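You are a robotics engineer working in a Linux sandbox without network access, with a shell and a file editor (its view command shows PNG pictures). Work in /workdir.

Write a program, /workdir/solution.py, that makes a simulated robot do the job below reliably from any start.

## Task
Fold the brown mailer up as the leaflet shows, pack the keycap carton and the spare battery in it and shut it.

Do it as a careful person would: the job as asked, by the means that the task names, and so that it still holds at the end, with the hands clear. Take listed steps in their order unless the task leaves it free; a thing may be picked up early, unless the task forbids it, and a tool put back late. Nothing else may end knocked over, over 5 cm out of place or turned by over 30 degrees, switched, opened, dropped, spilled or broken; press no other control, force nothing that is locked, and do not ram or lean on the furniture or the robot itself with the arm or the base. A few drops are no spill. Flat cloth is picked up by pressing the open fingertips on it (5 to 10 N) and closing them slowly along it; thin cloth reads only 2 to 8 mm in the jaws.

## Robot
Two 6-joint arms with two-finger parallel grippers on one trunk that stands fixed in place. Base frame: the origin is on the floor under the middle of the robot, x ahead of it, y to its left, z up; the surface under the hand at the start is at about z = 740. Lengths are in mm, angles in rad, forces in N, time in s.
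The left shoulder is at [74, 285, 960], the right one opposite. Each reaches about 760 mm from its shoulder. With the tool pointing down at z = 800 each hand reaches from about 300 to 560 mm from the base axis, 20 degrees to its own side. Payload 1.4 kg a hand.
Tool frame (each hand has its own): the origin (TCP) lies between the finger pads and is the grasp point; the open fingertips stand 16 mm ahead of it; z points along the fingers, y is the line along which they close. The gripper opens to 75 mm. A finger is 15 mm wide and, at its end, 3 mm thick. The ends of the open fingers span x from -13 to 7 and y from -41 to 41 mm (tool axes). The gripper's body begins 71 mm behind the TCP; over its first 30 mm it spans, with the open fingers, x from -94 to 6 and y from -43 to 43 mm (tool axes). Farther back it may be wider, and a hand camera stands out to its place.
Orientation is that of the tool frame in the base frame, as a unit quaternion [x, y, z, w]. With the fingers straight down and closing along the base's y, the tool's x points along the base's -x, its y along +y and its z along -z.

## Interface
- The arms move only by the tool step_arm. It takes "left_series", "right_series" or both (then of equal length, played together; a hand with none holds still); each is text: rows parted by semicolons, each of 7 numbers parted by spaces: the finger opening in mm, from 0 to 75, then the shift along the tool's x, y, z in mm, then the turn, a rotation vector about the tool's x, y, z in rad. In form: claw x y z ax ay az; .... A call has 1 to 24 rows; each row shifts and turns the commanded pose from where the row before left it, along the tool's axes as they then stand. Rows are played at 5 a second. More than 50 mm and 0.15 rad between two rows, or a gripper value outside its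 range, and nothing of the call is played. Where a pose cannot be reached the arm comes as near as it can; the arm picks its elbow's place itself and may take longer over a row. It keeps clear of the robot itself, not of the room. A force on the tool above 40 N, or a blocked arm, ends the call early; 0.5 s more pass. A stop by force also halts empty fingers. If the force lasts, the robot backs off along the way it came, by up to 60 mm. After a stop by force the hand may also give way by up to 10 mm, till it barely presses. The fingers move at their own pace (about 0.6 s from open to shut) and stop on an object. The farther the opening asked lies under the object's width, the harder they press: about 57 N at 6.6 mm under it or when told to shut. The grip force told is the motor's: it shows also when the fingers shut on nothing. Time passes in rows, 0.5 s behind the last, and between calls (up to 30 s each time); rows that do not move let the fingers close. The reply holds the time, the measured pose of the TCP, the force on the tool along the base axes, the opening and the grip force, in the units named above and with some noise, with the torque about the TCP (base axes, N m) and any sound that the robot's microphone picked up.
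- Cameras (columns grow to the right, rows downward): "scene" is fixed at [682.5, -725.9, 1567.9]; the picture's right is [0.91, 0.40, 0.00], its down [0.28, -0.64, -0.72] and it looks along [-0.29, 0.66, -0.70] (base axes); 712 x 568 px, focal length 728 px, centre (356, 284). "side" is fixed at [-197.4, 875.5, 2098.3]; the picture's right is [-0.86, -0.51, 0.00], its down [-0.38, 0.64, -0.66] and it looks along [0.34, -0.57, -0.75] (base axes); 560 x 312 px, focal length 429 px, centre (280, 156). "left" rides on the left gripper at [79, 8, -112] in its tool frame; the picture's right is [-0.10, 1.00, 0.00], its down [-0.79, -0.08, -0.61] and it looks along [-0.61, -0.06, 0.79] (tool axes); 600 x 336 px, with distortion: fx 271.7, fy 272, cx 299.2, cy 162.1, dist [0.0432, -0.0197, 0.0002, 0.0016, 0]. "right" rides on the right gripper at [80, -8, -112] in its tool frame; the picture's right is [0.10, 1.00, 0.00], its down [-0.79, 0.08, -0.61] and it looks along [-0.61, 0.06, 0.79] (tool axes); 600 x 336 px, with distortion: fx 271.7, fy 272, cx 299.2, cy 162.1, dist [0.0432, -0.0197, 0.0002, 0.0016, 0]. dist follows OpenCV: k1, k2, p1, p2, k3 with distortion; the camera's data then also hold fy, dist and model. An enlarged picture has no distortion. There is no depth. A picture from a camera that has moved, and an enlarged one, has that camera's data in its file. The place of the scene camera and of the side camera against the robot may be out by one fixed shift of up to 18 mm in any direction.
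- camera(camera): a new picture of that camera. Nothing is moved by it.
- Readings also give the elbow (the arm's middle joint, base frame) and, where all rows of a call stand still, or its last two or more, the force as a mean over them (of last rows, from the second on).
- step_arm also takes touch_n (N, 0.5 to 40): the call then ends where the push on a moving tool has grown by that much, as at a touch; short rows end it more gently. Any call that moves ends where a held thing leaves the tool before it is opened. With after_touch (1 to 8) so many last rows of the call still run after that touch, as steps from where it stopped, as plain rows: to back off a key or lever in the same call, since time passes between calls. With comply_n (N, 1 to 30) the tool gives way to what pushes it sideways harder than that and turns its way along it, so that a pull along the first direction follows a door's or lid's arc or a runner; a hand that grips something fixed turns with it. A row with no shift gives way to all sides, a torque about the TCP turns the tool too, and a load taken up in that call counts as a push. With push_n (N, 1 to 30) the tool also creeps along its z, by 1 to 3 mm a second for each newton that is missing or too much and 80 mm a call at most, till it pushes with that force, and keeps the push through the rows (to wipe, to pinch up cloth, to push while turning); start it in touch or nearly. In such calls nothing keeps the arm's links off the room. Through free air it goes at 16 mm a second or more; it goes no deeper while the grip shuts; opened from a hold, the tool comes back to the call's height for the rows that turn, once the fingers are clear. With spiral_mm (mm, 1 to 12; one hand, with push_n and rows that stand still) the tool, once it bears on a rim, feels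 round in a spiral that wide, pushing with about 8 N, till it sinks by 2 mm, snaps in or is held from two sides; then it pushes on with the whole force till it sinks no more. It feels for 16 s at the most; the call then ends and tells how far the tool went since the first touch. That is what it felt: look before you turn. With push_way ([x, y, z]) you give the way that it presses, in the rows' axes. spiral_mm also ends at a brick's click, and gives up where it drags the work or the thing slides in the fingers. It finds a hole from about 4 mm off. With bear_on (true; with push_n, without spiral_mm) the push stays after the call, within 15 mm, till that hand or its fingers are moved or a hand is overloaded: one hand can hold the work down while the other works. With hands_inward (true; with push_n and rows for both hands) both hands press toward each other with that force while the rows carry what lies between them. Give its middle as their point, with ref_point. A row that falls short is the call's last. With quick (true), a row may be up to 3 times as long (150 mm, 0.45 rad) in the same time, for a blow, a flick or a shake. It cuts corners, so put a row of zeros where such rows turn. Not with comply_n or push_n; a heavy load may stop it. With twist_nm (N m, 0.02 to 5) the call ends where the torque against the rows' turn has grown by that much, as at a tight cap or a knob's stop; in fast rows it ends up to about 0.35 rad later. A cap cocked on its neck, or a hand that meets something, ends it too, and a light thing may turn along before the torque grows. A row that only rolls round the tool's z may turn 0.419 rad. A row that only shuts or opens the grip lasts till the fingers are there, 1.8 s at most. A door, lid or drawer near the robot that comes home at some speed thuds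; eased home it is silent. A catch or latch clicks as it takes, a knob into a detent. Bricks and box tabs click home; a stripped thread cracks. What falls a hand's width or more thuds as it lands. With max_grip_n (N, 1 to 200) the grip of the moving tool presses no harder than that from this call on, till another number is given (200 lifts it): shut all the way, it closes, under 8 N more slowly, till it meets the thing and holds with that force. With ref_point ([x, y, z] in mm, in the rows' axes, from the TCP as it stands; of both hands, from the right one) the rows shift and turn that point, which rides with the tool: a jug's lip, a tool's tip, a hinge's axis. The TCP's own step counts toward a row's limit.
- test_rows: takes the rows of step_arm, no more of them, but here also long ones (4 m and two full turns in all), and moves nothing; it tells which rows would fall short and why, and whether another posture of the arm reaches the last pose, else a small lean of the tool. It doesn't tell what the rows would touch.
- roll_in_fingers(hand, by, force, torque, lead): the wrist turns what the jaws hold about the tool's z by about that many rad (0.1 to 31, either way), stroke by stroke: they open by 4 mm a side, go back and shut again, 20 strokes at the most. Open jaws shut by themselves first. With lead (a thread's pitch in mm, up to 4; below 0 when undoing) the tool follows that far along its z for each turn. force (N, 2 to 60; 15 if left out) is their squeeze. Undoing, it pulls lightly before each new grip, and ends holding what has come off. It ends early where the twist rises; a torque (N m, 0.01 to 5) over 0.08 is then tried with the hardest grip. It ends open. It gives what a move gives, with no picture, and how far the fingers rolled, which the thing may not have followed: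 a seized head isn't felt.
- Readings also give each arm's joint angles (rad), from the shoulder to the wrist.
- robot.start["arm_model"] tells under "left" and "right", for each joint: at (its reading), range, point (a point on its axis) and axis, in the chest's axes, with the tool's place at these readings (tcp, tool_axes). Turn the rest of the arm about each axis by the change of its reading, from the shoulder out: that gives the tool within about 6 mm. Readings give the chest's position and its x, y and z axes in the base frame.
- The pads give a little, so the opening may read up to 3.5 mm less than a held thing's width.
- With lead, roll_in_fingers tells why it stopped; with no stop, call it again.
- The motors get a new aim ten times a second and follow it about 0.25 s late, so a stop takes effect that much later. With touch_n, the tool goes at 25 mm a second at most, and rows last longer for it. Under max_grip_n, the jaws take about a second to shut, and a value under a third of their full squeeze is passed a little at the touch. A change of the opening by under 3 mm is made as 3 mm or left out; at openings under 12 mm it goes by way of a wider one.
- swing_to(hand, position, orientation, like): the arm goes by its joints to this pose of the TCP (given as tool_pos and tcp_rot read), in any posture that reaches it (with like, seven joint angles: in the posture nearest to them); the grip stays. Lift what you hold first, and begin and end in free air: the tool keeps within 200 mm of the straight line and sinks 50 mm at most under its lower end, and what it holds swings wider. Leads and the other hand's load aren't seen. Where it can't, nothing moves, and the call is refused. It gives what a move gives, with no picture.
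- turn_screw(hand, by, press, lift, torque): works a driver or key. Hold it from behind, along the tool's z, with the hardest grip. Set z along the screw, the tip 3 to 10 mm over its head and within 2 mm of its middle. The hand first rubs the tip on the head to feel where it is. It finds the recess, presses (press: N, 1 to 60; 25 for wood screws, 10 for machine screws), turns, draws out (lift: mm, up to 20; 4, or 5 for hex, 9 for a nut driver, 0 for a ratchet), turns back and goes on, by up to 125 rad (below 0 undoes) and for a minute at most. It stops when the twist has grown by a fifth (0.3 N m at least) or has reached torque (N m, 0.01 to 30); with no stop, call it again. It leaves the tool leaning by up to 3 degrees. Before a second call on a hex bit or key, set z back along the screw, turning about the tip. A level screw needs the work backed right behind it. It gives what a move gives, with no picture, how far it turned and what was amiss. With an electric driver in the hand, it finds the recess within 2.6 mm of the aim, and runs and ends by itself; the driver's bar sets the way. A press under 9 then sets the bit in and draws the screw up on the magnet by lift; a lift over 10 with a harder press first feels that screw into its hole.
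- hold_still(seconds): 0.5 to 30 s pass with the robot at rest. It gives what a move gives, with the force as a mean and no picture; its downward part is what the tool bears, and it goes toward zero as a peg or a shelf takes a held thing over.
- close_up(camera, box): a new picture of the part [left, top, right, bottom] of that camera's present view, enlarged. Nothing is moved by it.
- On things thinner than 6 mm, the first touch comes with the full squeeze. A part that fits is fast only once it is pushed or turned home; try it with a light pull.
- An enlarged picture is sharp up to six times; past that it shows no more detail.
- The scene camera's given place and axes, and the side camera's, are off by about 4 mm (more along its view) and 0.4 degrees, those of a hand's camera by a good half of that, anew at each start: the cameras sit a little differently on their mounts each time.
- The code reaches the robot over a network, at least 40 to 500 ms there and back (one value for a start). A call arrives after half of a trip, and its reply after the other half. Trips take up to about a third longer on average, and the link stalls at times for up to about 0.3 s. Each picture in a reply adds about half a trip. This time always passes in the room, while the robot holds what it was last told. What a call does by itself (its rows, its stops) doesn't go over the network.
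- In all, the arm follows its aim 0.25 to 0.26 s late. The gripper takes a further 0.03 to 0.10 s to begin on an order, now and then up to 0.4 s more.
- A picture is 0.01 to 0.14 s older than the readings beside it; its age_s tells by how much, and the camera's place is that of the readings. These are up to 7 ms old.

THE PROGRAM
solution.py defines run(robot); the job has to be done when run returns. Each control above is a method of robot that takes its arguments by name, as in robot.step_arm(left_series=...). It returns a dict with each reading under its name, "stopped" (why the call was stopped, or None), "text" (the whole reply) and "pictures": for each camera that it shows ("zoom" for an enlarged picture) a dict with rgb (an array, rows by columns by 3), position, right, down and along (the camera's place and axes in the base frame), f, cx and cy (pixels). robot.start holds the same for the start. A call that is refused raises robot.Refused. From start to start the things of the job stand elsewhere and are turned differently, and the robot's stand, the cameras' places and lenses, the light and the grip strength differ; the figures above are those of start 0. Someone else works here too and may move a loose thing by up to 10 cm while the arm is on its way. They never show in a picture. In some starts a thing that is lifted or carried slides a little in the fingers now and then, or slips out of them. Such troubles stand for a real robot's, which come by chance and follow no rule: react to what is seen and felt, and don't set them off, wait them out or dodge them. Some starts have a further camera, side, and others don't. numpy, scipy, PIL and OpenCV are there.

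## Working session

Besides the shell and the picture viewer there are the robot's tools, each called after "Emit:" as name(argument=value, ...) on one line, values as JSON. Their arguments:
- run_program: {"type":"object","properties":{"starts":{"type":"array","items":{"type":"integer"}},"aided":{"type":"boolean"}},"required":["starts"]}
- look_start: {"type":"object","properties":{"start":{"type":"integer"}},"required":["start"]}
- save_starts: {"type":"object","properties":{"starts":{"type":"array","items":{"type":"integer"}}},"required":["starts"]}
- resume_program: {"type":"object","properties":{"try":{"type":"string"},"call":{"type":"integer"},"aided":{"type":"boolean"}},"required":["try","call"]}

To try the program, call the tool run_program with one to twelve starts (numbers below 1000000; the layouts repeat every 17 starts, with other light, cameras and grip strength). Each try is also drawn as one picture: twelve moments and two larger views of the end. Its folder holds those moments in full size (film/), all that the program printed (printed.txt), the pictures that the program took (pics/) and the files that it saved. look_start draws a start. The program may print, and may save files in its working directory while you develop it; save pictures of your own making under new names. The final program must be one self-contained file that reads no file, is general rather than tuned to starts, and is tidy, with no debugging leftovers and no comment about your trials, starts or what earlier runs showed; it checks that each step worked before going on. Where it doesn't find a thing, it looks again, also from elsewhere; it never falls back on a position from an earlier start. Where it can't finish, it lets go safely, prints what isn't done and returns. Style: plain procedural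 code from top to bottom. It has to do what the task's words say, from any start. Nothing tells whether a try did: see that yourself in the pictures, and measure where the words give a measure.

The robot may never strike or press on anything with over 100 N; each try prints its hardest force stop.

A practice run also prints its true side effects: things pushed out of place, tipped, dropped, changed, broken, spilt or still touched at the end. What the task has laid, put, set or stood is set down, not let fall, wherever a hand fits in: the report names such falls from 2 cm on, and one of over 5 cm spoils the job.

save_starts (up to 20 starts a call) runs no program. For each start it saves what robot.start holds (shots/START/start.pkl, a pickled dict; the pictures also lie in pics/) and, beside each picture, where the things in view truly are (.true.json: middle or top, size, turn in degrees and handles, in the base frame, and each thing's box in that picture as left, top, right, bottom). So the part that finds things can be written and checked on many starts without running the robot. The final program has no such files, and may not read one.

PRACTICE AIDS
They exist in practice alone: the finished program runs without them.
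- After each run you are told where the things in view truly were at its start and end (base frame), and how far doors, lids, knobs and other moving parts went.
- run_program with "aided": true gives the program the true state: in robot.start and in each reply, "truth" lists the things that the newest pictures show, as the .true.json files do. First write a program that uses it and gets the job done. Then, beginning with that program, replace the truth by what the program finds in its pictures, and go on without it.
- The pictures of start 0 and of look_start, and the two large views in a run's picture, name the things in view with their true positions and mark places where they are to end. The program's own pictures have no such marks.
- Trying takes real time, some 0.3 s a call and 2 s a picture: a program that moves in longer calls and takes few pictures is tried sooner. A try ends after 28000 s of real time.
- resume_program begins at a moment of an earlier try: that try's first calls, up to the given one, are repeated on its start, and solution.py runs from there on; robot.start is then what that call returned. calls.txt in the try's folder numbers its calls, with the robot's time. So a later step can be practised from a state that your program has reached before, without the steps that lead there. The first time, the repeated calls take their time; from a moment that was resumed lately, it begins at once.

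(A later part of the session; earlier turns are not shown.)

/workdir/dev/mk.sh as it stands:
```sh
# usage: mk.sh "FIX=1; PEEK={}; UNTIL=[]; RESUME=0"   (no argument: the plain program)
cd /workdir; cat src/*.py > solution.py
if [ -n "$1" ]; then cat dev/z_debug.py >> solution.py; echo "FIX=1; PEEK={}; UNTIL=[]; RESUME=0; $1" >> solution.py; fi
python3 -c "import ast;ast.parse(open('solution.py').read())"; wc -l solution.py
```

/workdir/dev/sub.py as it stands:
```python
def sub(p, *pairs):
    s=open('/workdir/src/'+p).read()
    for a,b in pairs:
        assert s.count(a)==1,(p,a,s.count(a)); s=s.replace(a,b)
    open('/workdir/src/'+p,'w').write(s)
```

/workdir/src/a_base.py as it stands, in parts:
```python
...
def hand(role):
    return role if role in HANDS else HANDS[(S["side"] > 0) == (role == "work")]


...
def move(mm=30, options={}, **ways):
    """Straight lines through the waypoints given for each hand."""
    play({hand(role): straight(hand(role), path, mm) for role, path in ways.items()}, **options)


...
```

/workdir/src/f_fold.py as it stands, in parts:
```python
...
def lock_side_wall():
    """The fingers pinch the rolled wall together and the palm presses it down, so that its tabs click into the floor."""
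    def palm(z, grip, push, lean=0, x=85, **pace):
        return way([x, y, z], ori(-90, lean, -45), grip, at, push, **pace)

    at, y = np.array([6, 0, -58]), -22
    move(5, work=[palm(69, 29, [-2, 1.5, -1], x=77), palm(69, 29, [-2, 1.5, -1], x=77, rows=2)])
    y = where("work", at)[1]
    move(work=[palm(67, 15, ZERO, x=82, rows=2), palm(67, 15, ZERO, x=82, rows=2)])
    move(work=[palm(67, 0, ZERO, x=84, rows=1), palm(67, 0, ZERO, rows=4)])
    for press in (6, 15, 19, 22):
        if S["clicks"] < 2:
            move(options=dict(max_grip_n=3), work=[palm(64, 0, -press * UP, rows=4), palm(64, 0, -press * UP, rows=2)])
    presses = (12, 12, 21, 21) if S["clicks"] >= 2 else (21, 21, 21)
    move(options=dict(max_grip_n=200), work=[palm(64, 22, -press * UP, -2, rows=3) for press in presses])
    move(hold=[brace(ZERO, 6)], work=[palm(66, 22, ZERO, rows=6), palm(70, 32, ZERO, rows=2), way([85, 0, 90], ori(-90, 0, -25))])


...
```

```bash
cd /workdir && cat src/i_run.py && cat dev/z_debug.py
```

```text
# ---------------------------------------------------------------- the job

# Where each hand looks from at the beginning: the fingertips' place, and the hand's roll and leans.
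SURVEY = [([330, -40, 210], (0, 0, 0)), ([300, -70, 200], (-90, 0, 5)), ([130, -80, 200], (-90, 0, 0)),
          ([150, 0, 170], (0, 10, 0)), ([150, 50, 150], (45, 15, 5)), ([170, -10, 110], (0, 35, 0)),
          ([130, -70, 130], (-45, 20, -20)), ([110, -20, 150], (-150, 25, -5))]


def begin(robot):
    S.update(robot=robot, read=dict(robot.start), arm={h: load_arm(robot.start, h) for h in HANDS}, x=FIRST_GUESS.copy(),
             clicks=0, locked=set(), ranges={}, side=1, trail=[], place=None, carrying=None, adrift=False,
             q={}, aim={}, sent={}, slide={}, trim={}, push={}, command={})
    S["grip"], S["scene"] = {h: gap(h) for h in HANDS}, make_view(robot.start["pictures"]["scene"], "scene")
    for h in HANDS:
        resync(h)


def survey():
    """Finds the blank, the table and the things, and calibrates the arms and cameras on the blank's outline."""
    for _ in range(3):
        views = []
        use_frame([370, 0, -90])
        for i, (p, lean) in enumerate(SURVEY):
            goals = {}
            for S["side"] in (-1, 1):
                goals[hand("work")] = way(p, ori(*lean), 0)
            swing(**goals)
            views += [photograph(h) for h in HANDS]
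            if i in (0, 3):
                views.append(whole_scene())
        good = views
        for _ in range(2):
            S["x"], S["doubt"] = FIRST_GUESS.copy(), np.diag(FIRST_DOUBT ** 2)
            find_blank([aim_view(view, S["x"]) for view in good][2:7])
            fit_blank(good)
            count, good = len(good), [view for view in good if share([view]) > 0.12 or agreement([view], S["x"])[1].sum() < 30]
            if len(good) == count or len(good) < 14:
                break
        for h in HANDS:
            resync(h)
        if len(good) >= 14:
            break
    else:
        raise Trouble("the flat mailer was not found")
    map_table(views)
    rest()
    for name in ITEMS:
        S[name] = find_item(views, name)
        if S[name] is None:
            S[name] = look_around(name)
            rest()


def achieve(task, step, lacking, tries, tolerance=0):
    """Does a step until the pictures show that nothing is lacking."""
    slack = 1.7
    for attempt in range(tries):
        if lacking() <= 0:
            return
        slide_mailer(S["place"], slack)
        try:
            step(attempt)
            rest()
        except Trouble as trouble:
            print("%s: %s" % (task, trouble))
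            slack = 0.8 if "reach" in str(trouble) else slack
            recover()
        find_mailer()
    if lacking() > tolerance:
        raise Trouble("could not " + task)


def make_room():
    """Chooses where the mailer is to be folded, and takes the things out of its way."""
    first = {side: work_place([338, -60 * side, -90 - 5 * side], [(-14 * side, 38), (-8 * side, -16), (0, 0)]) for side in (1, -1)}
    S["first side"] = min(first, key=lambda side: first[side][0] - 10 * side)
    S["places"] = first[S["first side"]][1], work_place([378, 0, -90], [(-85, -25), (85, -25), (-85, 25), (85, 25)])[1]
    beside_wings = carry(np.array([(x, y, 0) for x in (-215, 215) for y in range(20, 161, 20)]), ZERO, S["places"][1])
    S["swept"] = np.vstack([swept_places(S["x"][BOX:BOX + 3], S["places"]), beside_wings])
    for name in ITEMS:
        handle(name, put_aside, out_of_the_way)
    find_mailer()


def fold_front_and_back():
    S["side"] = S["first side"]
    slide_mailer(S["places"][0])
    achieve("fold the front wall", raise_front, lambda: 82 - angle("front"), 4, 12)
    achieve("fold the back wall", raise_back, lambda: 79 - angle("back"), 4, 12)
    slide_mailer(S["places"][1])


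def fold_all_ears():
    for S["side"] in (1, -1):
        achieve("fold the ears", fold_ears, lambda: EAR_FOLDED - min(angle("front ear"), angle("back ear")), 3, 15)


def fold_side_walls():
    for S["side"] in (1, -1):
        S["clicks"] = 0
        achieve("lock the side wall", build_side, lambda: named("inner") not in S["locked"], 5)


def pack_things():
    handle("battery", pack, packed)
    middle, half, _ = in_mailer("battery")
    S["filled to"] = middle[0] + half[0]
    handle("carton", pack, packed)


def close_mailer():
    for S["side"] in (1, -1):
        achieve("fold the lid's wing", fold_wing, lambda: WING_FOLDED - angle("wing"), 4, 4)
    achieve("shut the lid", shut_lid, lambda: max(87 - angle("lid"), 45 - angle("tuck"), 100 * (0.15 - S["match"])), 4, 2)


def run(robot):
    begin(robot)
    steps = [("finding the mailer and the things", survey), ("making room", make_room),
             ("the front and back walls", fold_front_and_back), ("the ears", fold_all_ears),
             ("the side walls", fold_side_walls), ("packing", pack_things), ("shutting the lid", close_mailer)]
    for done, (_, step) in enumerate(steps):
        try:
            step()
        except Trouble as trouble:
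            print("Stopped: %s. Not done: %s." % (trouble, ", ".join(name for name, _ in steps[done:])))
            lift_off()
            return
    print("The mailer is folded, packed and shut.")


# ================================================================ practice only
import pickle, time, glob, sys, traceback
np.set_printoptions(precision=1, suppress=True, linewidth=220)
D = dict(calls=0, truth={}, looks=[], skip=None, off=None, last={})
TN = {"front wall": "front", "back wall": "back", "lid": "lid", "tuck flap": "tuck"}
for _w in ("left ", "right "): TN.update({_w + a: _w + b for a, b in (("front ear", "front ear"), ("back ear", "back ear"), ("lid wing", "wing"), ("outer wall", "outer"), ("wall top", "top"), ("inner wall", "inner"))})
SH = lambda n: n.replace("left ", "L").replace("right ", "R").replace("front ear", "fe").replace("back ear", "be")
def print(*a):
    with open("log.txt", "a") as f: f.write(" ".join(str(x) for x in a) + "\n")
_call = call
def call(control, **k):
    r = _call(control, **k); D["calls"] += 1
    if control in ("step_arm", "hold_still", "swing_to"):
        for l in r.get("text", "").split("\n"):
            if not l.startswith(("played all", "t:", "left_", "right_", "chest", "left joints", "right joints", "truth", "taken", "stops so far")): print("   #%d" % D["calls"], l[:200])
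    if r.get("stopped") and "force" in r["stopped"]:
        print("   STOPAT", [f.name + ":%d" % f.lineno for f in traceback.extract_stack()[:-1] if f.name not in ("move", "play", "send", "g", "run", "achieve", "<module>", "swing")][-3:], *[(h[0], np.array(r[h + "_contact_force"]).round(), where(h).round(), r[h + "_grip_width"]) for h in HANDS])
    if r.get("pictures"):
        for t in r.get("truth", []): D["truth"][t["name"]] = dict(t, n=D["calls"])
        D["pic"] = next(iter(r["pictures"].values()))
    return r
def true_state(since):
    T = {n: t for n, t in D["truth"].items() if t["n"] > since}; b = T.get("brown mailer")
    return None if not b else np.array([*b["centre"][:2], b["yaw"]]), {TN[n[13:]]: t["now"] for n, t in T.items() if "now" in t}, b["tilt"] if b else 0
_photograph = photograph
def photograph(camera):
    v = _photograph(camera); D["shot"].append({k: v[k] for k in ("camera", "rgb", "f", "centre", "lens", "p", "R", "doubt", "q") if k in v}); return v
D["shot"] = []
def pushing(role):
    """The force that the fingertips put on what they touch, from how far the soft joints give way."""
    h = hand(role)
    q = read_joints(h)
    give = (S["sent"][h] - FRICTION_LAG * S["slide"][h] - q) / FRICTION_LAG
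    J = levers(h, q, TIP) / (STIFFNESS * FRICTION_LAG)[:, None]
    return work_axes().T @ np.linalg.lstsq(J, give, rcond=None)[0]
def where_from(): return "%s:%d" % (sys._getframe(2).f_code.co_name, sys._getframe(2).f_lineno)
def keep(rec):
    D["looks"].append(1); rec.update(shots=D["shot"], t=S["read"]["t"], call=D["calls"], side=S["side"], truth={n: t for n, t in D["truth"].items()}, off=D["off"])
    with open("looks.pkl", "ab") as f: pickle.dump(rec, f)
_look, _glance, _measure = look, glance, measure
def measure(views, ranges): D["views"] = views; _measure(views, ranges)
def look(): return logged_look(None)
def glance(ranges, camera="work"): logged_look(ranges, camera)
def where_from(n=2): return "%s:%d" % (sys._getframe(n).f_code.co_name, sys._getframe(n).f_lineno)
def logged_look(given, camera=None):
    if D["skip"]: return
    tag = where_from(4) if sys._getframe(2).f_code.co_name == "find_mailer" else where_from(3)
    n0, x0, t0 = D["calls"], S["x"].copy(), time.process_time(); D["shot"] = []; ranges = given or dict(S["ranges"])
    _glance(given, camera) if given else _look(); views = D["views"]; pose, A, tl = true_state(n0); x = S["x"]; s = ""
    keep(dict(kind="look", locked=set(S["locked"]), tag=tag, x0=x0, x=x.copy(), doubt=S["doubt"], ranges={named(n): r for n, r in ranges.items()}, pose=pose, angles=A))
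    if pose is not None:
        e = x[BOX:BOX + 3] - pose - D["off"]; e[2] = wrap(e[2]); s = "box %s moved %s err %s%s" % (x[BOX:BOX + 3].round().astype(int), (x - x0)[BOX:BOX + 3].round().astype(int), e, " TILT %.0f" % tl if tl > .6 else "")
        if FIX and np.linalg.norm(e * [1, 1, 2]) > 8:
            x[BOX:BOX + 3] -= e; s += " FIXBOX"
            if len(views) > 1: use_frame(x[BOX:BOX + 3])
    sh = share(views)
    for n, a in A.items():
        e = x[CREASE[n]] - a
        if abs(e) > 3 or abs(a - D.setdefault("last", {}).get(n, 0)) > 2 or n in map(named, ranges): s += " %s=%.0f%s" % (SH(n), a, "(%+.0f)" % e if abs(e) > 1.5 else ""); D["last"][n] = a
        if FIX and abs(e) > 8: x[CREASE[n]] = a; s += "!"
    print(" look%d #%d t%.0f %s sh%.2f %.1fs" % (len(D["looks"]) - 1, D["calls"], S["read"]["t"], tag, sh, time.process_time() - t0), s, state_text(D.get("at", TIP)) if given else "")
    return views
def peek(tag, cameras=("work",), at=TIP):
    """a picture and the true state, with no effect on the estimate"""
    n0 = D["calls"]; D["shot"] = []
    for c in cameras: photograph(c)
    pose, A, tl = true_state(n0); keep(dict(kind="peek", tag=tag, x0=S["x"].copy(), x=S["x"].copy(), doubt=S["doubt"], ranges={}, pose=pose, angles=A)); s = ""
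    if pose is not None and D["off"] is not None:
        e = pose + D["off"] - np.r_[S["frame"][0][:2], np.degrees(np.arctan2(S["frame"][1][1, 0], S["frame"][1][0, 0]))]; s = "box %s %+.0f%s" % ((work_axes()[:2, :2].T @ e[:2]).round().astype(int), wrap(e[2]), " TILT %.0f" % tl if tl > .6 else "")
    for n, a in A.items():
        if abs(a - D.setdefault("last", {}).get(n, 0)) > 1.5: s += " %s=%.0f" % (SH(n), a); D["last"][n] = a
    if "lock_side" in tag: s = "o/t/i " + " ".join("%.1f" % A.get(named(n), 0) for n in ("outer", "top", "inner", "front ear", "back ear", "front", "back")) + " grip %.1f " % S["read"][hand("work") + "_gripper_force"] + s.split("=")[0][:20]
    print("  peek%d #%d %s" % (len(D["looks"]) - 1, D["calls"], tag), s, state_text(at))
def state_text(at):
    I = lambda v: " ".join("%.0f" % x for x in v); h = hand("work")
    return "F %s / %s " % tuple(I(work_axes().T @ S["read"][hand(r) + "_contact_force"]) for r in ("hold", "work")) + "| H %s (%s) W %s (%s) g%.0f lag %s" % (I(where("hold")), I(pushing("hold")), I(where("work", at)), " ".join("%.1f" % x for x in pushing("work")), gap("work"), I(work_axes().T @ (tip(h, at) - (lambda p, R: p + R @ at)(*fk(h, S["q"][h])))))
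_move = move
def move(mm=30, options={}, **ways):
    _move(mm, options, **ways); f = sys._getframe(1); D["at"] = ways["work"][-1]["at"] if "work" in ways else D.get("at", TIP)
    while f.f_code.co_name in ("braced",): f = f.f_back
    if f.f_code.co_name in PEEK: peek("%s:%d" % (f.f_code.co_name, f.f_lineno), PEEK[f.f_code.co_name], ways["work"][-1]["at"] if "work" in ways else TIP)
_anchor = anchor
def anchor():
    lag = lambda: " ".join(str((tip(h) - (lambda p, R: p + R @ TIP)(*fk(h, S["q"][h]))).round()) for h in HANDS)
    if S["adrift"]: a = lag(); _anchor(); print("   anchored", a, "->", lag())
    elif max(np.linalg.norm(tip(h) - (lambda p, R: p + R @ TIP)(*fk(h, S["q"][h]))) for h in HANDS) > 4.5: print("   lag", lag())
_fit_item = fit_item
def fit_item(views, name, place, base=0):
    D["shot"] = D["shot"][-len(views):]
    r = _fit_item(views, name, place, base); t = D["truth"].get({"battery": "spare battery", "carton": "keycap carton"}[name])
    if sys._getframe(1).f_code.co_name != "find_item":
        keep(dict(kind="item", tag=name, x=S["x"].copy(), x0=S["x"].copy(), place=place, base=base, result=r, pose=None, angles={})); D["shot"] = []
        if t: print("  item%d #%d %s" % (len(D["looks"]) - 1, D["calls"], where_from()), name, r[0], "clar %.2f" % r[1], "err", np.r_[r[0][:2] - t["centre"][:2] - D["off"][:2], wrap(r[0][2] - t["yaw"] - D["off"][2], 180)], "z %.0f tilt %.0f" % (t["centre"][2] - TABLE, t.get("tilt", 0)), "stale" if t["n"] < D["calls"] - 2 else "")
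    return r
_rest = rest
def rest():
    if not D["skip"]: _rest()
def late():
    for h in HANDS: S["grip"][h] = gap(h); resync(h)
    if globals().get("BLIND"): S["adrift"] = True; come_away(); return find_mailer()
    S["adrift"] = True; n = D["calls"]; [photograph(c) for c in ("left", "right", "scene")]; pose, A, _ = true_state(n); S["x"][BOX:BOX + 3] = pose + D["off"]; expect(A); use_frame(); rest(); look()
def staged(f):
    def g(*a, **k):
        if f.__name__ == "slide_mailer" and sys._getframe(1).f_code.co_name in ("achieve", "pack"): return f(*a)
        key = (f.__name__ + " " + " ".join(x for x in a[:1] if isinstance(x, str)) + (" %d" % (17 if a[0] is S.get("places", [0])[0] else 6) if f.__name__ == "slide_mailer" else " " + a[1].__name__ if f.__name__ == "handle" else "") + (" " + "LR"[S["side"] > 0] if f.__name__ == "achieve" else "")).strip()
        if D["skip"] and D["skip"] != key: return
        if D["skip"]: D["skip"] = None; S.update({k: v for k, v in D.pop("state").items() if k not in ("places", "place", "first side", "swept")}); S["place"] = None if f.__name__ == "slide_mailer" else S["places"][not any(w in key for w in ("front wall", "back wall"))]; S["read"].update(S["robot"].start); D.pop("late", 0) and late()
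        if any(s in key for s in UNTIL): raise Trouble("stopping before " + key)
        print("== %s #%d t%.0f" % (key, D["calls"], S["read"]["t"]))
        pickle.dump((key, {k: v for k, v in S.items() if k != "robot"}, {k: D[k] for k in ("calls", "off", "truth")}), open("ck_%d.pkl" % D["calls"], "wb"))
        r = f(*a, **k)
        if f.__name__ == "survey":
            pose = true_state(-1)[0]; D["off"] = S["x"][BOX:BOX + 3] - pose; D["off"][2] = wrap(D["off"][2]); print(" box", S["x"][BOX:BOX + 3], "off", D["off"], "joints", S["x"][6:12], S["x"][24:30], "items", S["battery"], S["carton"])
        return r
    return g
survey, handle, slide_mailer, achieve = map(staged, (survey, handle, slide_mailer, achieve))
_begin = begin
def begin(robot):
    if "arm_model" in robot.start and robot.start["t"] < .1: return _begin(robot)
    best = []
    for path in glob.glob(globals().get("CK") or "/workdir/runs/%03d_*/ck_*.pkl" % RESUME):
        key, state, d = pickle.load(open(path, "rb"))
        best.append((abs(state["read"]["t"] - robot.start["t"]) + sum(np.linalg.norm(np.array(robot.start[h + "_tool_pos"]) - state["read"][h + "_tool_pos"]) for h in HANDS), -d["calls"], key, state, d))
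    miss, _, key, state, d = min(best, key=lambda b: b[:2]); state.setdefault("locked", set()); state.setdefault("first side", 1); state.setdefault("places", ([338, -60, -95], [378, 0, -90])); state.setdefault("ranges", {}); state.setdefault("adrift", True); state.setdefault("trim", {h: np.zeros(6) for h in HANDS}); S.update(state, robot=robot); D.update(d, skip=key, state=dict(state)); D["late"] = miss > 5; print("resumed", key, d["calls"], "miss %.1f" % miss)
_run = run
def run(robot):
    t0 = time.time()
    try: _run(robot)
    except Exception: print(traceback.format_exc())
    peek("end", ("left", "right", "scene")); print("done t%.0f calls %d real %.0f" % (S["read"]["t"], D["calls"], time.time() - t0))
```

```bash
cd /workdir && tail -40 solution.py | cut -c1-220; ls runs | tail -5; for d in runs/125_* runs/126_*; do echo $d; tail -25 $d/log.txt | cut -c1-200; done
```

```text
def run(robot):
    f=open("log.txt","a")
    def go(tag,g,n=3,**k):
        r=robot.step_arm(right_series=";".join(["%.1f 0 0 0 0 0 0"%g]*n),**k)
        T={t["name"][13:]:t.get("now") for t in robot.camera(camera="right").get("truth",[])}
        f.write("%s g%.1f -> t%.1f w%.1f F%.1f fz%.1f %s %s top %s inner %s\n"%(tag,g,r["t"],r["right_grip_width"],r["right_gripper_force"],r["right_contact_force"][2],r["stopped"],r.get("heard"),T.get("right wall top"),
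    f.write("start w%.1f F%.1f\n"%(robot.start["right_grip_width"],robot.start["right_gripper_force"]))
    go("same",0); go("lim5",0,max_grip_n=5); go("lim8",0,max_grip_n=8); go("lim15",0,max_grip_n=15)
    go("g4",4,max_grip_n=200); go("g8",8); go("g0",0); go("lim3",0,6,max_grip_n=3)
    go("g0",0,max_grip_n=200); go("g9",9,6); go("g0",0); go("g10",10,6); go("g0",0); go("g11",11,6);  go("g15",15,4); go("g0lim",0,8,max_grip_n=5); go("g15",15,4,max_grip_n=200); go("g0",0,5); go("lim3",0,6,max_grip_n=3)
    f.close()
124_start147
124_start148
124_start149
125_start138
126_start138
runs/125_start138
t: 461.9
left_tool_pos: [381.8, 36.2, 759.5]
left_tcp_rot: [0.684, 0.673, -0.184, 0.216]
left_contact_force: [-0.5, 0.6, 18.7]
left_mean force: [-0.02, -0.16, 18.58]
left_wrist_torque: [0.05, 0.02, 0.04]
left_grip_width: 0.0
left_gripper_force: 42.2
left_joint angles: [0.59, 0.63, 0.0, 1.984, 0.147, 1.129, -0.909]
left_elbow: [205.9, 201.9, 1173.0]
right_tool_pos: [395.2, -76.9, 764.6]
right_tcp_rot: [0.028, 0.92, 0.031, 0.39]
right_contact_force: [-0.9, 2.9, 22.0]
right_mean force: [-1.33, 1.93, 22.07]
right_wrist_torque: [-0.29, 0.18, -0.03]
right_grip_width: 8.4
right_gripper_force: 38.3
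right_joint angles: [0.716, 0.531, 0.0, 2.33, -0.403, 2.033, 0.609]
right_elbow: [176.1, -198.9, 1187.9]
right joints allow a turn about the tool's z of: [1.396, -2.443]
chest position: [-0.6, 0.2, 959.9]
chest axes: [[1.0, 0.0, 0.0006], [0.0, 1.0, -0.0001], [-0.0006, 0.0001, 1.0]]
stops so far: 1, th
right outer wall=90 right inner wall=111 right back ear=90 right wall top=69 right front ear=90 left front ear=96 left back ear=89 front wall=86 back wall=84 left outer wall=0 right lid wing=1 left wa
{'centre': [389.0, 1.0, 741.0], 'yaw': -89.0, 'tilt': 0}
runs/126_start138
start w8.4 F38.2
same g0.0 -> t457.4 w8.4 F37.2 fz7.8 None None top 68.6 inner 111.5
lim5 g0.0 -> t459.1 w8.4 F37.8 fz7.6 None None top 68.6 inner 111.5
lim8 g0.0 -> t460.7 w8.4 F37.7 fz6.9 None None top 68.6 inner 111.5
lim15 g0.0 -> t462.3 w8.4 F38.1 fz8.6 None None top 68.6 inner 111.5
g4 g4.0 -> t463.9 w8.4 F37.9 fz6.4 None None top 68.6 inner 111.5
g8 g8.0 -> t465.5 w8.4 F38.0 fz7.4 None None top 68.6 inner 111.5
g0 g0.0 -> t467.1 w8.4 F37.5 fz6.6 None None top 68.6 inner 111.5
lim3 g0.0 -> t469.3 w8.4 F38.0 fz6.7 None None top 68.6 inner 111.5
g0 g0.0 -> t471.0 w8.4 F38.0 fz6.4 None None top 68.6 inner 111.5
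g9 g9.0 -> t473.8 w9.8 F1.9 fz4.7 None None top 79.4 inner 100.9
g0 g0.0 -> t475.6 w8.4 F55.6 fz5.2 None None top 80.0 inner 100.4
g10 g10.0 -> t477.8 w10.6 F1.6 fz4.5 None click, click top 82.7 inner 97.6
g0 g0.0 -> t479.4 w8.7 F56.0 fz6.8 None None top 83.0 inner 97.5
g11 g11.0 -> t481.6 w12.0 F3.0 fz7.3 None None top 84.7 inner 95.7
g15 g15.0 -> t483.4 w14.8 F0.0 fz6.6 None None top 84.7 inner 94.7
g0lim g0.0 -> t486.4 w9.5 F6.3 fz5.5 None None top 85.6 inner 94.8
g15 g15.0 -> t488.5 w15.4 F0.0 fz5.9 None None top 85.3 inner 94.0
g0 g0.0 -> t490.7 w8.7 F56.0 fz6.8 None None top 86.9 inner 93.6
lim3 g0.0 -> t492.9 w9.2 F6.8 fz6.5 None None top 86.9 inner 93.6
```

```bash
cd /workdir && python3 - <<'E'
exec(open('dev/sub.py').read())
sub('f_fold.py',('''    at, y = np.array([6, 0, -58]), -22
''','''    at, y, grip = np.array([6, 0, -58]), -22, 0
'''),('''            move(options=dict(max_grip_n=3), work=[palm(64, 0, -press * UP, rows=4), palm(64, 0, -press * UP, rows=2)])
''','''            move(options=dict(max_grip_n=3), work=[palm(64, grip, -press * UP, rows=4), palm(64, grip, -press * UP, rows=2)])
        if S["clicks"] < 2 and S["read"][hand("work") + "_gripper_force"] > 15:
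            grip = 10
            move(options=dict(max_grip_n=200), work=[palm(64, grip, -press * UP, rows=1), palm(64, grip, -press * UP, rows=6)])
'''))
E
bash dev/mk.sh 'FIX=0; PEEK=dict(lock_side_wall=("work",)); UNTIL=["side wall L"]; RESUME=124'; grep -n "==" runs/124_start138/log.txt
```

```text
1974 solution.py
1:== survey #0 t0
3:== handle battery put_aside #27 t42
7:== handle carton put_aside #49 t79
9:== slide_mailer  17 #52 t79
19:== achieve fold the front wall R #108 t169
22:== achieve fold the back wall R #127 t218
28:== slide_mailer  6 #145 t277
31:== achieve fold the ears R #163 t307
33:== achieve fold the ears L #179 t350
35:== achieve lock the side wall R #195 t394
41:== achieve lock the side wall L #246 t508
46:== handle battery pack #277 t570
53:== handle carton pack #309 t612
60:== achieve fold the lid's wing R #344 t656
63:== achieve fold the lid's wing L #356 t683
65:== achieve shut the lid L #368 t712
```

Emit:
resume_program(try="124_start138", call=195, aided=true)

```text
start 138: the program ran to its end; ended at 480 s after 48 calls; force stops 1, the hardest at 40 N; side effects: none; picture: runs/127_start138/film.png
truly, at the start (base frame, mm): brown mailer middle [425.0, -9.0, 741.0], turned -160.0 degrees; keycap carton middle [435.0, -382.0, 748.0], turned 26.0 degrees; brown mailer inside top [427.0, -13.0, 743.0], turned -160.0 degrees; spare battery middle [436.0, 187.0, 749.0], turned 63.0 degrees; test card middle [80.0, 540.0, 850.0], turned 3.0 degrees; brown mailer right lid wing middle [389.0, -201.0, 741.0], turned to 0.0 degrees (shut 90.0, open 0.0); pass stamp middle [-50.0, 640.0, 889.0], turned 0.0 degrees; bench screwdriver middle [60.0, 770.0, 865.0], turned 12.0 degrees; brown mailer tuck flap middle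 [509.0, -241.0, 741.0], turned to -0.0 degrees (shut 90.0, open 0.0); brown mailer right back ear middle [351.0, -124.0, 741.0], turned to 0.0 degrees (shut 90.0, open 0.0)
truly, at the end (base frame, mm): brown mailer middle [389.0, 1.0, 741.0], turned -89.0 degrees; keycap carton middle [435.0, -382.0, 748.0], turned 26.0 degrees; brown mailer inside top [393.0, 1.0, 743.0], turned -89.0 degrees; spare battery middle [373.0, 333.0, 749.0], turned 0.0 degrees; brown mailer right wall top middle [390.0, -84.0, 803.0], turned to 90.0 degrees (shut 90.0, open 0.0); brown mailer left lid wing middle [463.0, 101.0, 852.0], turned to 0.1 degrees (shut 90.0, open 0.0); brown mailer right lid wing middle [465.0, -98.0, 852.0], turned to 0.8 degrees (shut 90.0, open 0.0); brown mailer right front ear middle [359.0, -85.0, 771.0], turned to 89.5 degrees (shut 90.0, open 0.0); brown mailer right outer wall middle [391.0, -88.0, 772.0], turned to 89.5 degrees (shut 90.0, open 0.0); brown mailer right inner wall middle [390.0, -81.0, 773.0], turned to 89.3 degrees (shut 90.0, open 0.0); brown mailer left front ear middle [357.0, 83.0, 771.0], turned to 95.9 degrees (shut 90.0, open 0.0); brown mailer right back ear middle [422.0, -84.0, 772.0], turned to 89.5 degrees (shut 90.0, open 0.0); brown mailer left back ear middle [419.0, 87.0, 772.0], turned to 88.6 degrees (shut 90.0, open 0.0); brown mailer left outer wall middle [388.0, 120.0, 742.0], turned to 0.1 degrees (shut 90.0, open 0.0); brown mailer lid middle [464.0, 2.0, 852.0], turned to -18.4 degrees (shut 90.0, open 0.0); brown mailer left wall top middle [387.0, 154.0, 742.0], turned to -0.1 degrees (shut 90.0, open 0.0)
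truly, parts that move: brown mailer right lid wing turns from 90 (shut) to 0 (open) degrees: 0 at the start, -0.1 to 8 on the way, 0.8 at the end; brown mailer tuck flap turns from 90 (shut) to 0 (open) degrees: -0 at the start, -1.1 to 0.1 on the way, -1.1 at the end; brown mailer right back ear turns from 90 (shut) to 0 (open) degrees: 0 at the start, -25.9 to 155.5 on the way, 89.5 at the end; brown mailer lid turns from 90 (shut) to 0 (open) degrees: -0 at the start, -41.8 to 13.9 on the way, -18.4 at the end; brown mailer back wall turns from 90 (shut) to 0 (open) degrees: -0 at the start, -0 to 145.8 on the way, 87.8 at the end; brown mailer right inner wall turns from 90 (shut) to 0 (open) degrees: -0 at the start, -0 to 111.1 on the way, 89.3 at the end; brown mailer right wall top turns from 90 (shut) to 0 (open) degrees: -0 at the start, -0.2 to 92.7 on the way, 90 at the end; brown mailer front wall turns from 90 (shut) to 0 (open) degrees: 0 at the start, 0 to 144.9 on the way, 87.9 at the end
```

```bash
cd /workdir && cut -c1-210 runs/127_start138/log.txt | head -40
```

```text
resumed achieve lock the side wall R 195 miss 1.9
== achieve lock the side wall R #195 t394
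 look0 #209 t432 lift_side_flap:1244 sh0.58 0.2s box [379   0 -90] moved [1 0 0] err [-0.1  0.2  0.4] Rbe=90(+2) back=83 Rinner=10 Rtop=10 front=87 Router=46 Lfe=96 Rfe=95 Lbe=89 F -3 -1 16 / 2 0 -2 | H -24 2 8
 look1 #215 t446 roll_side_wall:1282 sh0.50 0.5s box [378   0 -89] moved [-1  0  1] err [-1.   0.6  1. ] Rinner=15 Rtop=89 Router=88(-2) F -0 0 20 / 1 1 4 | H -26 2 7 (2 0 -18) W 44 -0 59 (0.8 -0.6 -1.7) g62 la
  peek2 #218 lock_side_wall:1300 o/t/i 89.0 92.7 68.5 89.9 89.8 86.6 84.5 grip 1.9 box [0 1] +1 Rinner F 0 0 20 / 1 -1 2 | H -26 2 7 (2 0 -18) W 76 -28 64 (-0.6 1.6 0.7) g28 lag -1 -6 -5
   #219 stopped in row 4 (right hand): the held thing left the tool; the commanded pose is now the measured one
  peek3 #221 lock_side_wall:1302 o/t/i 89.4 71.3 102.8 89.4 89.4 86.5 83.7 grip 1.7 box [0 1] +1 Rinner F -1 2 21 / -1 0 -4 | H -26 -1 6 (1 0 -16) W 80 -29 66 (0.7 -0.8 1.7) g15 lag -2 -1 -1
  peek4 #223 lock_side_wall:1303 o/t/i 90.0 69.0 111.1 89.5 89.5 86.4 83.7 grip 55.6 box [0 1] +1 Rinner F -1 1 22 / -4 2 -0 | H -26 -1 6 (1 0 -16) W 83 -29 66 (0.7 -0.8 1.5) g8 lag -2 -0 -1
  peek5 #225 lock_side_wall:1306 o/t/i 89.9 71.9 108.2 89.5 89.5 86.4 83.7 grip 5.9 box [0 1] +1 Rinner F -1 2 20 / -1 0 6 | H -26 -1 6 (1 0 -16) W 82 -28 65 (0.4 1.0 -4.7) g9 lag -3 0 1
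   #226 heard: click, click
  peek6 #227 lock_side_wall:1306 o/t/i 89.7 80.3 100.0 89.5 89.5 86.5 86.3 grip 4.7 box [0 1] +1 back F -1 1 21 / -4 1 16 | H -26 -0 6 (1 0 -16) W 80 -26 64 (1.5 -0.5 -9.6) g9 lag -5 3 -0
  peek7 #229 lock_side_wall:1311 o/t/i 89.5 91.0 89.3 89.5 89.5 87.9 87.8 grip 0.1 box [0 1] +1 Rinner F -1 1 21 / -1 4 20 | H -26 -0 6 (1 0 -16) W 78 -28 63 (1.9 0.9 -13.1) g21 lag -7 1 -1
  peek8 #231 lock_side_wall:1312 o/t/i 89.5 90.0 89.3 89.5 89.5 87.9 87.8 grip 0.1 box [0 1] +1 F 0 -0 21 / 0 0 -3 | H -26 -0 6 (0 0 -17) W 86 -0 89 (-0.0 -0.6 0.7) g32 lag 1 -0 -1
   anchored [-2.  1. -5.] [-0. -1.  0.] -> [ 1.  0. -0.] [-1.  0. -0.]
 look9 #238 t474 achieve:1780 sh0.71 0.8s box [379  -1 -89] moved [ 1 -1  0] err [-0.2  0.  -0.1] lid=-18 Rinner=89 Rtop=90 Router=90 
Stopped: stopping before achieve lock the side wall L. Not done: the side walls, packing, shutting the lid.
  peek10 #243 end box [0 1] +1 F -0 1 1 / 0 -2 -1 | H -116 -23 142 (0 -0 1) W 116 -19 145 (-0.3 0.0 -0.4) g8 lag 1 0 0
done t479 calls 243 real 142
```

```bash
cd /workdir && bash dev/mk.sh 'FIX=0' && cp solution.py dev/sol_ctx20_aided.py
```

```text
1974 solution.py
```

Emit:
run_program(starts=[150,151,152,153,154,155,156,157,158,159,160,161], aided=true)

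```text
start 150: the program ran to its end; ended at 756 s after 418 calls; force stops 0; side effects: none; picture: runs/128_start150/film.png
truly, at the start (base frame, mm): brown mailer middle [399.0, -141.0, 741.0], turned -43.0 degrees; keycap carton middle [491.0, -503.0, 748.0], turned -152.0 degrees; brown mailer inside top [402.0, -138.0, 743.0], turned -43.0 degrees; spare battery middle [358.0, 290.0, 749.0], turned 21.0 degrees; brown mailer left inner wall middle [262.0, -15.0, 741.0], turned to 0.0 degrees (shut 90.0, open 0.0); brown mailer left wall top middle [287.0, -37.0, 741.0], turned to 0.0 degrees (shut 90.0, open 0.0); brown mailer left outer wall middle [312.0, -60.0, 741.0], turned to -0.0 degrees (shut 90.0, open 0.0); brown mailer left back ear middle [375.0, -6.0, 741.0], turned to 0.0 degrees (shut 90.0, open 0.0); brown mailer left lid wing middle [440.0, 50.0, 741.0], turned to 0.0 degrees (shut 90.0, open 0.0); brown mailer left front ear middle [263.0, -128.0, 741.0], turned to -0.0 degrees (shut 90.0, open 0.0); brown mailer back wall middle [457.0, -78.0, 741.0], turned to -0.0 degrees (shut 90.0, open 0.0); brown mailer lid middle [513.0, -17.0, 741.0], turned to -0.0 degrees (shut 90.0, open 0.0); brown mailer front wall middle [342.0, -203.0, 741.0], turned to 0.0 degrees (shut 90.0, open 0.0); brown mailer tuck flap middle [566.0, 41.0, 741.0], turned to -0.0 degrees (shut 90.0, open 0.0); brown mailer right back ear middle [536.0, -153.0, 741.0], turned to 0.0 degrees (shut 90.0, open 0.0); brown mailer right front ear middle [423.0, -275.0, 741.0], turned to -0.0 degrees (shut 90.0, open 0.0)
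truly, at the end (base frame, mm): brown mailer middle [366.0, 2.0, 741.0], turned -94.0 degrees; keycap carton middle [371.0, -16.0, 751.0], turned -95.0 degrees; brown mailer inside top [370.0, 2.0, 743.0], turned -94.0 degrees; spare battery middle [371.0, 54.0, 752.0], turned -4.0 degrees; brown mailer right wall top middle [360.0, -83.0, 803.0], turned to 89.5 degrees (shut 90.0, open 0.0); brown mailer left wall top middle [373.0, 87.0, 803.0], turned to 89.6 degrees (shut 90.0, open 0.0); brown mailer right lid wing middle [362.0, -75.0, 778.0], turned to 90.4 degrees (shut 90.0, open 0.0); brown mailer right outer wall middle [360.0, -86.0, 772.0], turned to 89.5 degrees (shut 90.0, open 0.0); brown mailer left lid wing middle [373.0, 79.0, 778.0], turned to 90.3 degrees (shut 90.0, open 0.0); brown mailer right inner wall middle [360.0, -79.0, 773.0], turned to 89.8 degrees (shut 90.0, open 0.0); brown mailer left outer wall middle [373.0, 90.0, 772.0], turned to 89.5 degrees (shut 90.0, open 0.0); brown mailer left front ear middle [342.0, 89.0, 771.0], turned to 89.5 degrees (shut 90.0, open 0.0); brown mailer left inner wall middle [372.0, 83.0, 773.0], turned to 89.8 degrees (shut 90.0, open 0.0); brown mailer right front ear middle [330.0, -81.0, 771.0], turned to 89.5 degrees (shut 90.0, open 0.0); brown mailer right back ear middle [390.0, -85.0, 770.0], turned to 89.5 degrees (shut 90.0, open 0.0); brown mailer left back ear middle [402.0, 85.0, 770.0], turned to 89.5 degrees (shut 90.0, open 0.0)
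truly, parts that move: brown mailer left inner wall turns from 90 (shut) to 0 (open) degrees: 0 at the start, 0 to 111.2 on the way, 89.8 at the end; brown mailer left wall top turns from 90 (shut) to 0 (open) degrees: 0 at the start, -0.3 to 99.1 on the way, 89.6 at the end; brown mailer left outer wall turns from 90 (shut) to 0 (open) degrees: -0 at the start, -0 to 90.4 on the way, 89.5 at the end; brown mailer left back ear turns from 90 (shut) to 0 (open) degrees: 0 at the start, -25.7 to 153.5 on the way, 89.5 at the end; brown mailer left lid wing turns from 90 (shut) to 0 (open) degrees: 0 at the start, 0 to 158.3 on the way, 90.3 at the end; brown mailer left front ear turns from 90 (shut) to 0 (open) degrees: -0 at the start, -24.2 to 161.1 on the way, 89.5 at the end; brown mailer back wall turns from 90 (shut) to 0 (open) degrees: -0 at the start, -0 to 145.7 on the way, 91.1 at the end; brown mailer lid turns from 90 (shut) to 0 (open) degrees: -0 at the start, -42.1 to 91.5 on the way, 91.5 at the end

start 151: the program ran to its end; ended at 785 s after 383 calls; force stops 0; side effects: none; picture: runs/128_start151/film.png
truly, at the start (base frame, mm): brown mailer middle [270.0, -117.0, 741.0], turned -57.0 degrees; keycap carton middle [330.0, -410.0, 748.0], turned 11.0 degrees; brown mailer inside top [273.0, -115.0, 743.0], turned -57.0 degrees; spare battery middle [424.0, 203.0, 749.0], turned -20.0 degrees; brown mailer left back ear middle [281.0, 19.0, 741.0], turned to 0.0 degrees (shut 90.0, open 0.0); brown mailer left outer wall middle [206.0, -17.0, 741.0], turned to -0.0 degrees (shut 90.0, open 0.0); brown mailer left wall top middle [188.0, 12.0, 741.0], turned to 0.0 degrees (shut 90.0, open 0.0); brown mailer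 left lid wing middle [358.0, 57.0, 741.0], turned to 0.0 degrees (shut 90.0, open 0.0); brown mailer right inner wall middle [370.0, -274.0, 741.0], turned to 0.0 degrees (shut 90.0, open 0.0); brown mailer left inner wall middle [170.0, 40.0, 741.0], turned to 0.0 degrees (shut 90.0, open 0.0); brown mailer back wall middle [341.0, -71.0, 741.0], turned to -0.0 degrees (shut 90.0, open 0.0); brown mailer right wall top middle [352.0, -246.0, 741.0], turned to 0.0 degrees (shut 90.0, open 0.0); brown mailer right front ear middle [259.0, -253.0, 741.0], turned to -0.0 degrees (shut 90.0, open 0.0); brown mailer right outer wall middle [334.0, -217.0, 741.0], turned to -0.0 degrees (shut 90.0, open 0.0); brown mailer lid middle [411.0, -27.0, 741.0], turned to -0.0 degrees (shut 90.0, open 0.0); brown mailer left front ear middle [141.0, -70.0, 741.0], turned to -0.0 degrees (shut 90.0, open 0.0)
truly, at the end (base frame, mm): brown mailer middle [372.0, 5.0, 741.0], turned -91.0 degrees; keycap carton middle [381.0, -15.0, 751.0], turned 89.0 degrees; brown mailer inside top [376.0, 5.0, 743.0], turned -91.0 degrees; spare battery middle [374.0, 58.0, 752.0], turned 0.0 degrees; brown mailer right wall top middle [370.0, -80.0, 803.0], turned to 89.3 degrees (shut 90.0, open 0.0); brown mailer left wall top middle [373.0, 91.0, 803.0], turned to 90.1 degrees (shut 90.0, open 0.0); brown mailer right lid wing middle [371.0, -72.0, 778.0], turned to 90.2 degrees (shut 90.0, open 0.0); brown mailer left lid wing middle [374.0, 82.0, 778.0], turned to 89.7 degrees (shut 90.0, open 0.0); brown mailer right outer wall middle [370.0, -83.0, 772.0], turned to 89.5 degrees (shut 90.0, open 0.0); brown mailer left outer wall middle [374.0, 94.0, 772.0], turned to 89.5 degrees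 (shut 90.0, open 0.0); brown mailer right inner wall middle [370.0, -76.0, 773.0], turned to 90.0 degrees (shut 90.0, open 0.0); brown mailer right front ear middle [340.0, -79.0, 771.0], turned to 89.5 degrees (shut 90.0, open 0.0); brown mailer left inner wall middle [373.0, 87.0, 773.0], turned to 89.3 degrees (shut 90.0, open 0.0); brown mailer right back ear middle [400.0, -80.0, 770.0], turned to 89.5 degrees (shut 90.0, open 0.0); brown mailer left back ear middle [403.0, 90.0, 770.0], turned to 89.5 degrees (shut 90.0, open 0.0); brown mailer lid middle [372.0, 5.0, 800.0], turned to 91.5 degrees (shut 90.0, open 0.0)
truly, parts that move: brown mailer left back ear turns from 90 (shut) to 0 (open) degrees: 0 at the start, -27.4 to 152.8 on the way, 89.5 at the end; brown mailer left outer wall turns from 90 (shut) to 0 (open) degrees: -0 at the start, -0.1 to 90.4 on the way, 89.5 at the end; brown mailer left wall top turns from 90 (shut) to 0 (open) degrees: 0 at the start, -0.2 to 99.2 on the way, 90.1 at the end; brown mailer left lid wing turns from 90 (shut) to 0 (open) degrees: 0 at the start, 0 to 156.3 on the way, 89.7 at the end; brown mailer right inner wall turns from 90 (shut) to 0 (open) degrees: 0 at the start, 0 to 110.8 on the way, 90 at the end; brown mailer left inner wall turns from 90 (shut) to 0 (open) degrees: 0 at the start, 0 to 108.4 on the way, 89.3 at the end; brown mailer back wall turns from 90 (shut) to 0 (open) degrees: -0 at the start, -0 to 146.3 on the way, 91 at the end; brown mailer right wall top turns from 90 (shut) to 0 (open) degrees: 0 at the start, -0.2 to 97.2 on the way, 89.3 at the end

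start 152: the program ran to its end; ended at 692 s after 401 calls; force stops 0; side effects: none; picture: runs/128_start152/film.png
truly, at the start (base frame, mm): brown mailer middle [351.0, -102.0, 741.0], turned -50.0 degrees; keycap carton middle [431.0, -441.0, 748.0], turned -159.0 degrees; brown mailer inside top [354.0, -99.0, 743.0], turned -50.0 degrees; spare battery middle [260.0, 241.0, 749.0], turned -159.0 degrees; brown mailer left wall top middle [253.0, 15.0, 741.0], turned to 0.0 degrees (shut 90.0, open 0.0); brown mailer left inner wall middle [231.0, 41.0, 741.0], turned to 0.0 degrees (shut 90.0, open 0.0); brown mailer left outer wall middle [274.0, -11.0, 741.0], turned to -0.0 degrees (shut 90.0, open 0.0); brown mailer left back ear middle [345.0, 35.0, 741.0], turned to 0.0 degrees (shut 90.0, open 0.0); brown mailer left front ear middle [218.0, -72.0, 741.0], turned to -0.0 degrees (shut 90.0, open 0.0); brown mailer left lid wing middle [416.0, 82.0, 741.0], turned to 0.0 degrees (shut 90.0, open 0.0); brown mailer back wall middle [416.0, -47.0, 741.0], turned to -0.0 degrees (shut 90.0, open 0.0); brown mailer front wall middle [287.0, -156.0, 741.0], turned to 0.0 degrees (shut 90.0, open 0.0); brown mailer lid middle [479.0, 6.0, 741.0], turned to -0.0 degrees (shut 90.0, open 0.0); brown mailer tuck flap middle [540.0, 57.0, 741.0], turned to -0.0 degrees (shut 90.0, open 0.0); brown mailer right back ear middle [485.0, -131.0, 741.0], turned to 0.0 degrees (shut 90.0, open 0.0); brown mailer right outer wall middle [428.0, -193.0, 741.0], turned to -0.0 degrees (shut 90.0, open 0.0)
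truly, at the end (base frame, mm): brown mailer middle [368.0, 8.0, 741.0], turned -96.0 degrees; keycap carton middle [370.0, -9.0, 751.0], turned -97.0 degrees; brown mailer inside top [372.0, 8.0, 743.0], turned -96.0 degrees; spare battery middle [377.0, 59.0, 752.0], turned 174.0 degrees; brown mailer left wall top middle [377.0, 93.0, 803.0], turned to 90.3 degrees (shut 90.0, open 0.0); brown mailer right wall top middle [359.0, -77.0, 803.0], turned to 89.2 degrees (shut 90.0, open 0.0); brown mailer left lid wing middle [377.0, 85.0, 778.0], turned to 89.0 degrees (shut 90.0, open 0.0); brown mailer right lid wing middle [361.0, -69.0, 778.0], turned to 90.0 degrees (shut 90.0, open 0.0); brown mailer right outer wall middle [359.0, -80.0, 772.0], turned to 89.5 degrees (shut 90.0, open 0.0); brown mailer left outer wall middle [377.0, 96.0, 772.0], turned to 89.5 degrees (shut 90.0, open 0.0); brown mailer left front ear middle [347.0, 96.0, 771.0], turned to 89.5 degrees (shut 90.0, open 0.0); brown mailer right front ear middle [329.0, -74.0, 771.0], turned to 89.5 degrees (shut 90.0, open 0.0); brown mailer right inner wall middle [360.0, -73.0, 773.0], turned to 90.1 degrees (shut 90.0, open 0.0); brown mailer left inner wall middle [377.0, 89.0, 772.0], turned to 89.0 degrees (shut 90.0, open 0.0); brown mailer right back ear middle [389.0, -80.0, 770.0], turned to 89.5 degrees (shut 90.0, open 0.0); brown mailer left back ear middle [406.0, 90.0, 770.0], turned to 89.5 degrees (shut 90.0, open 0.0)
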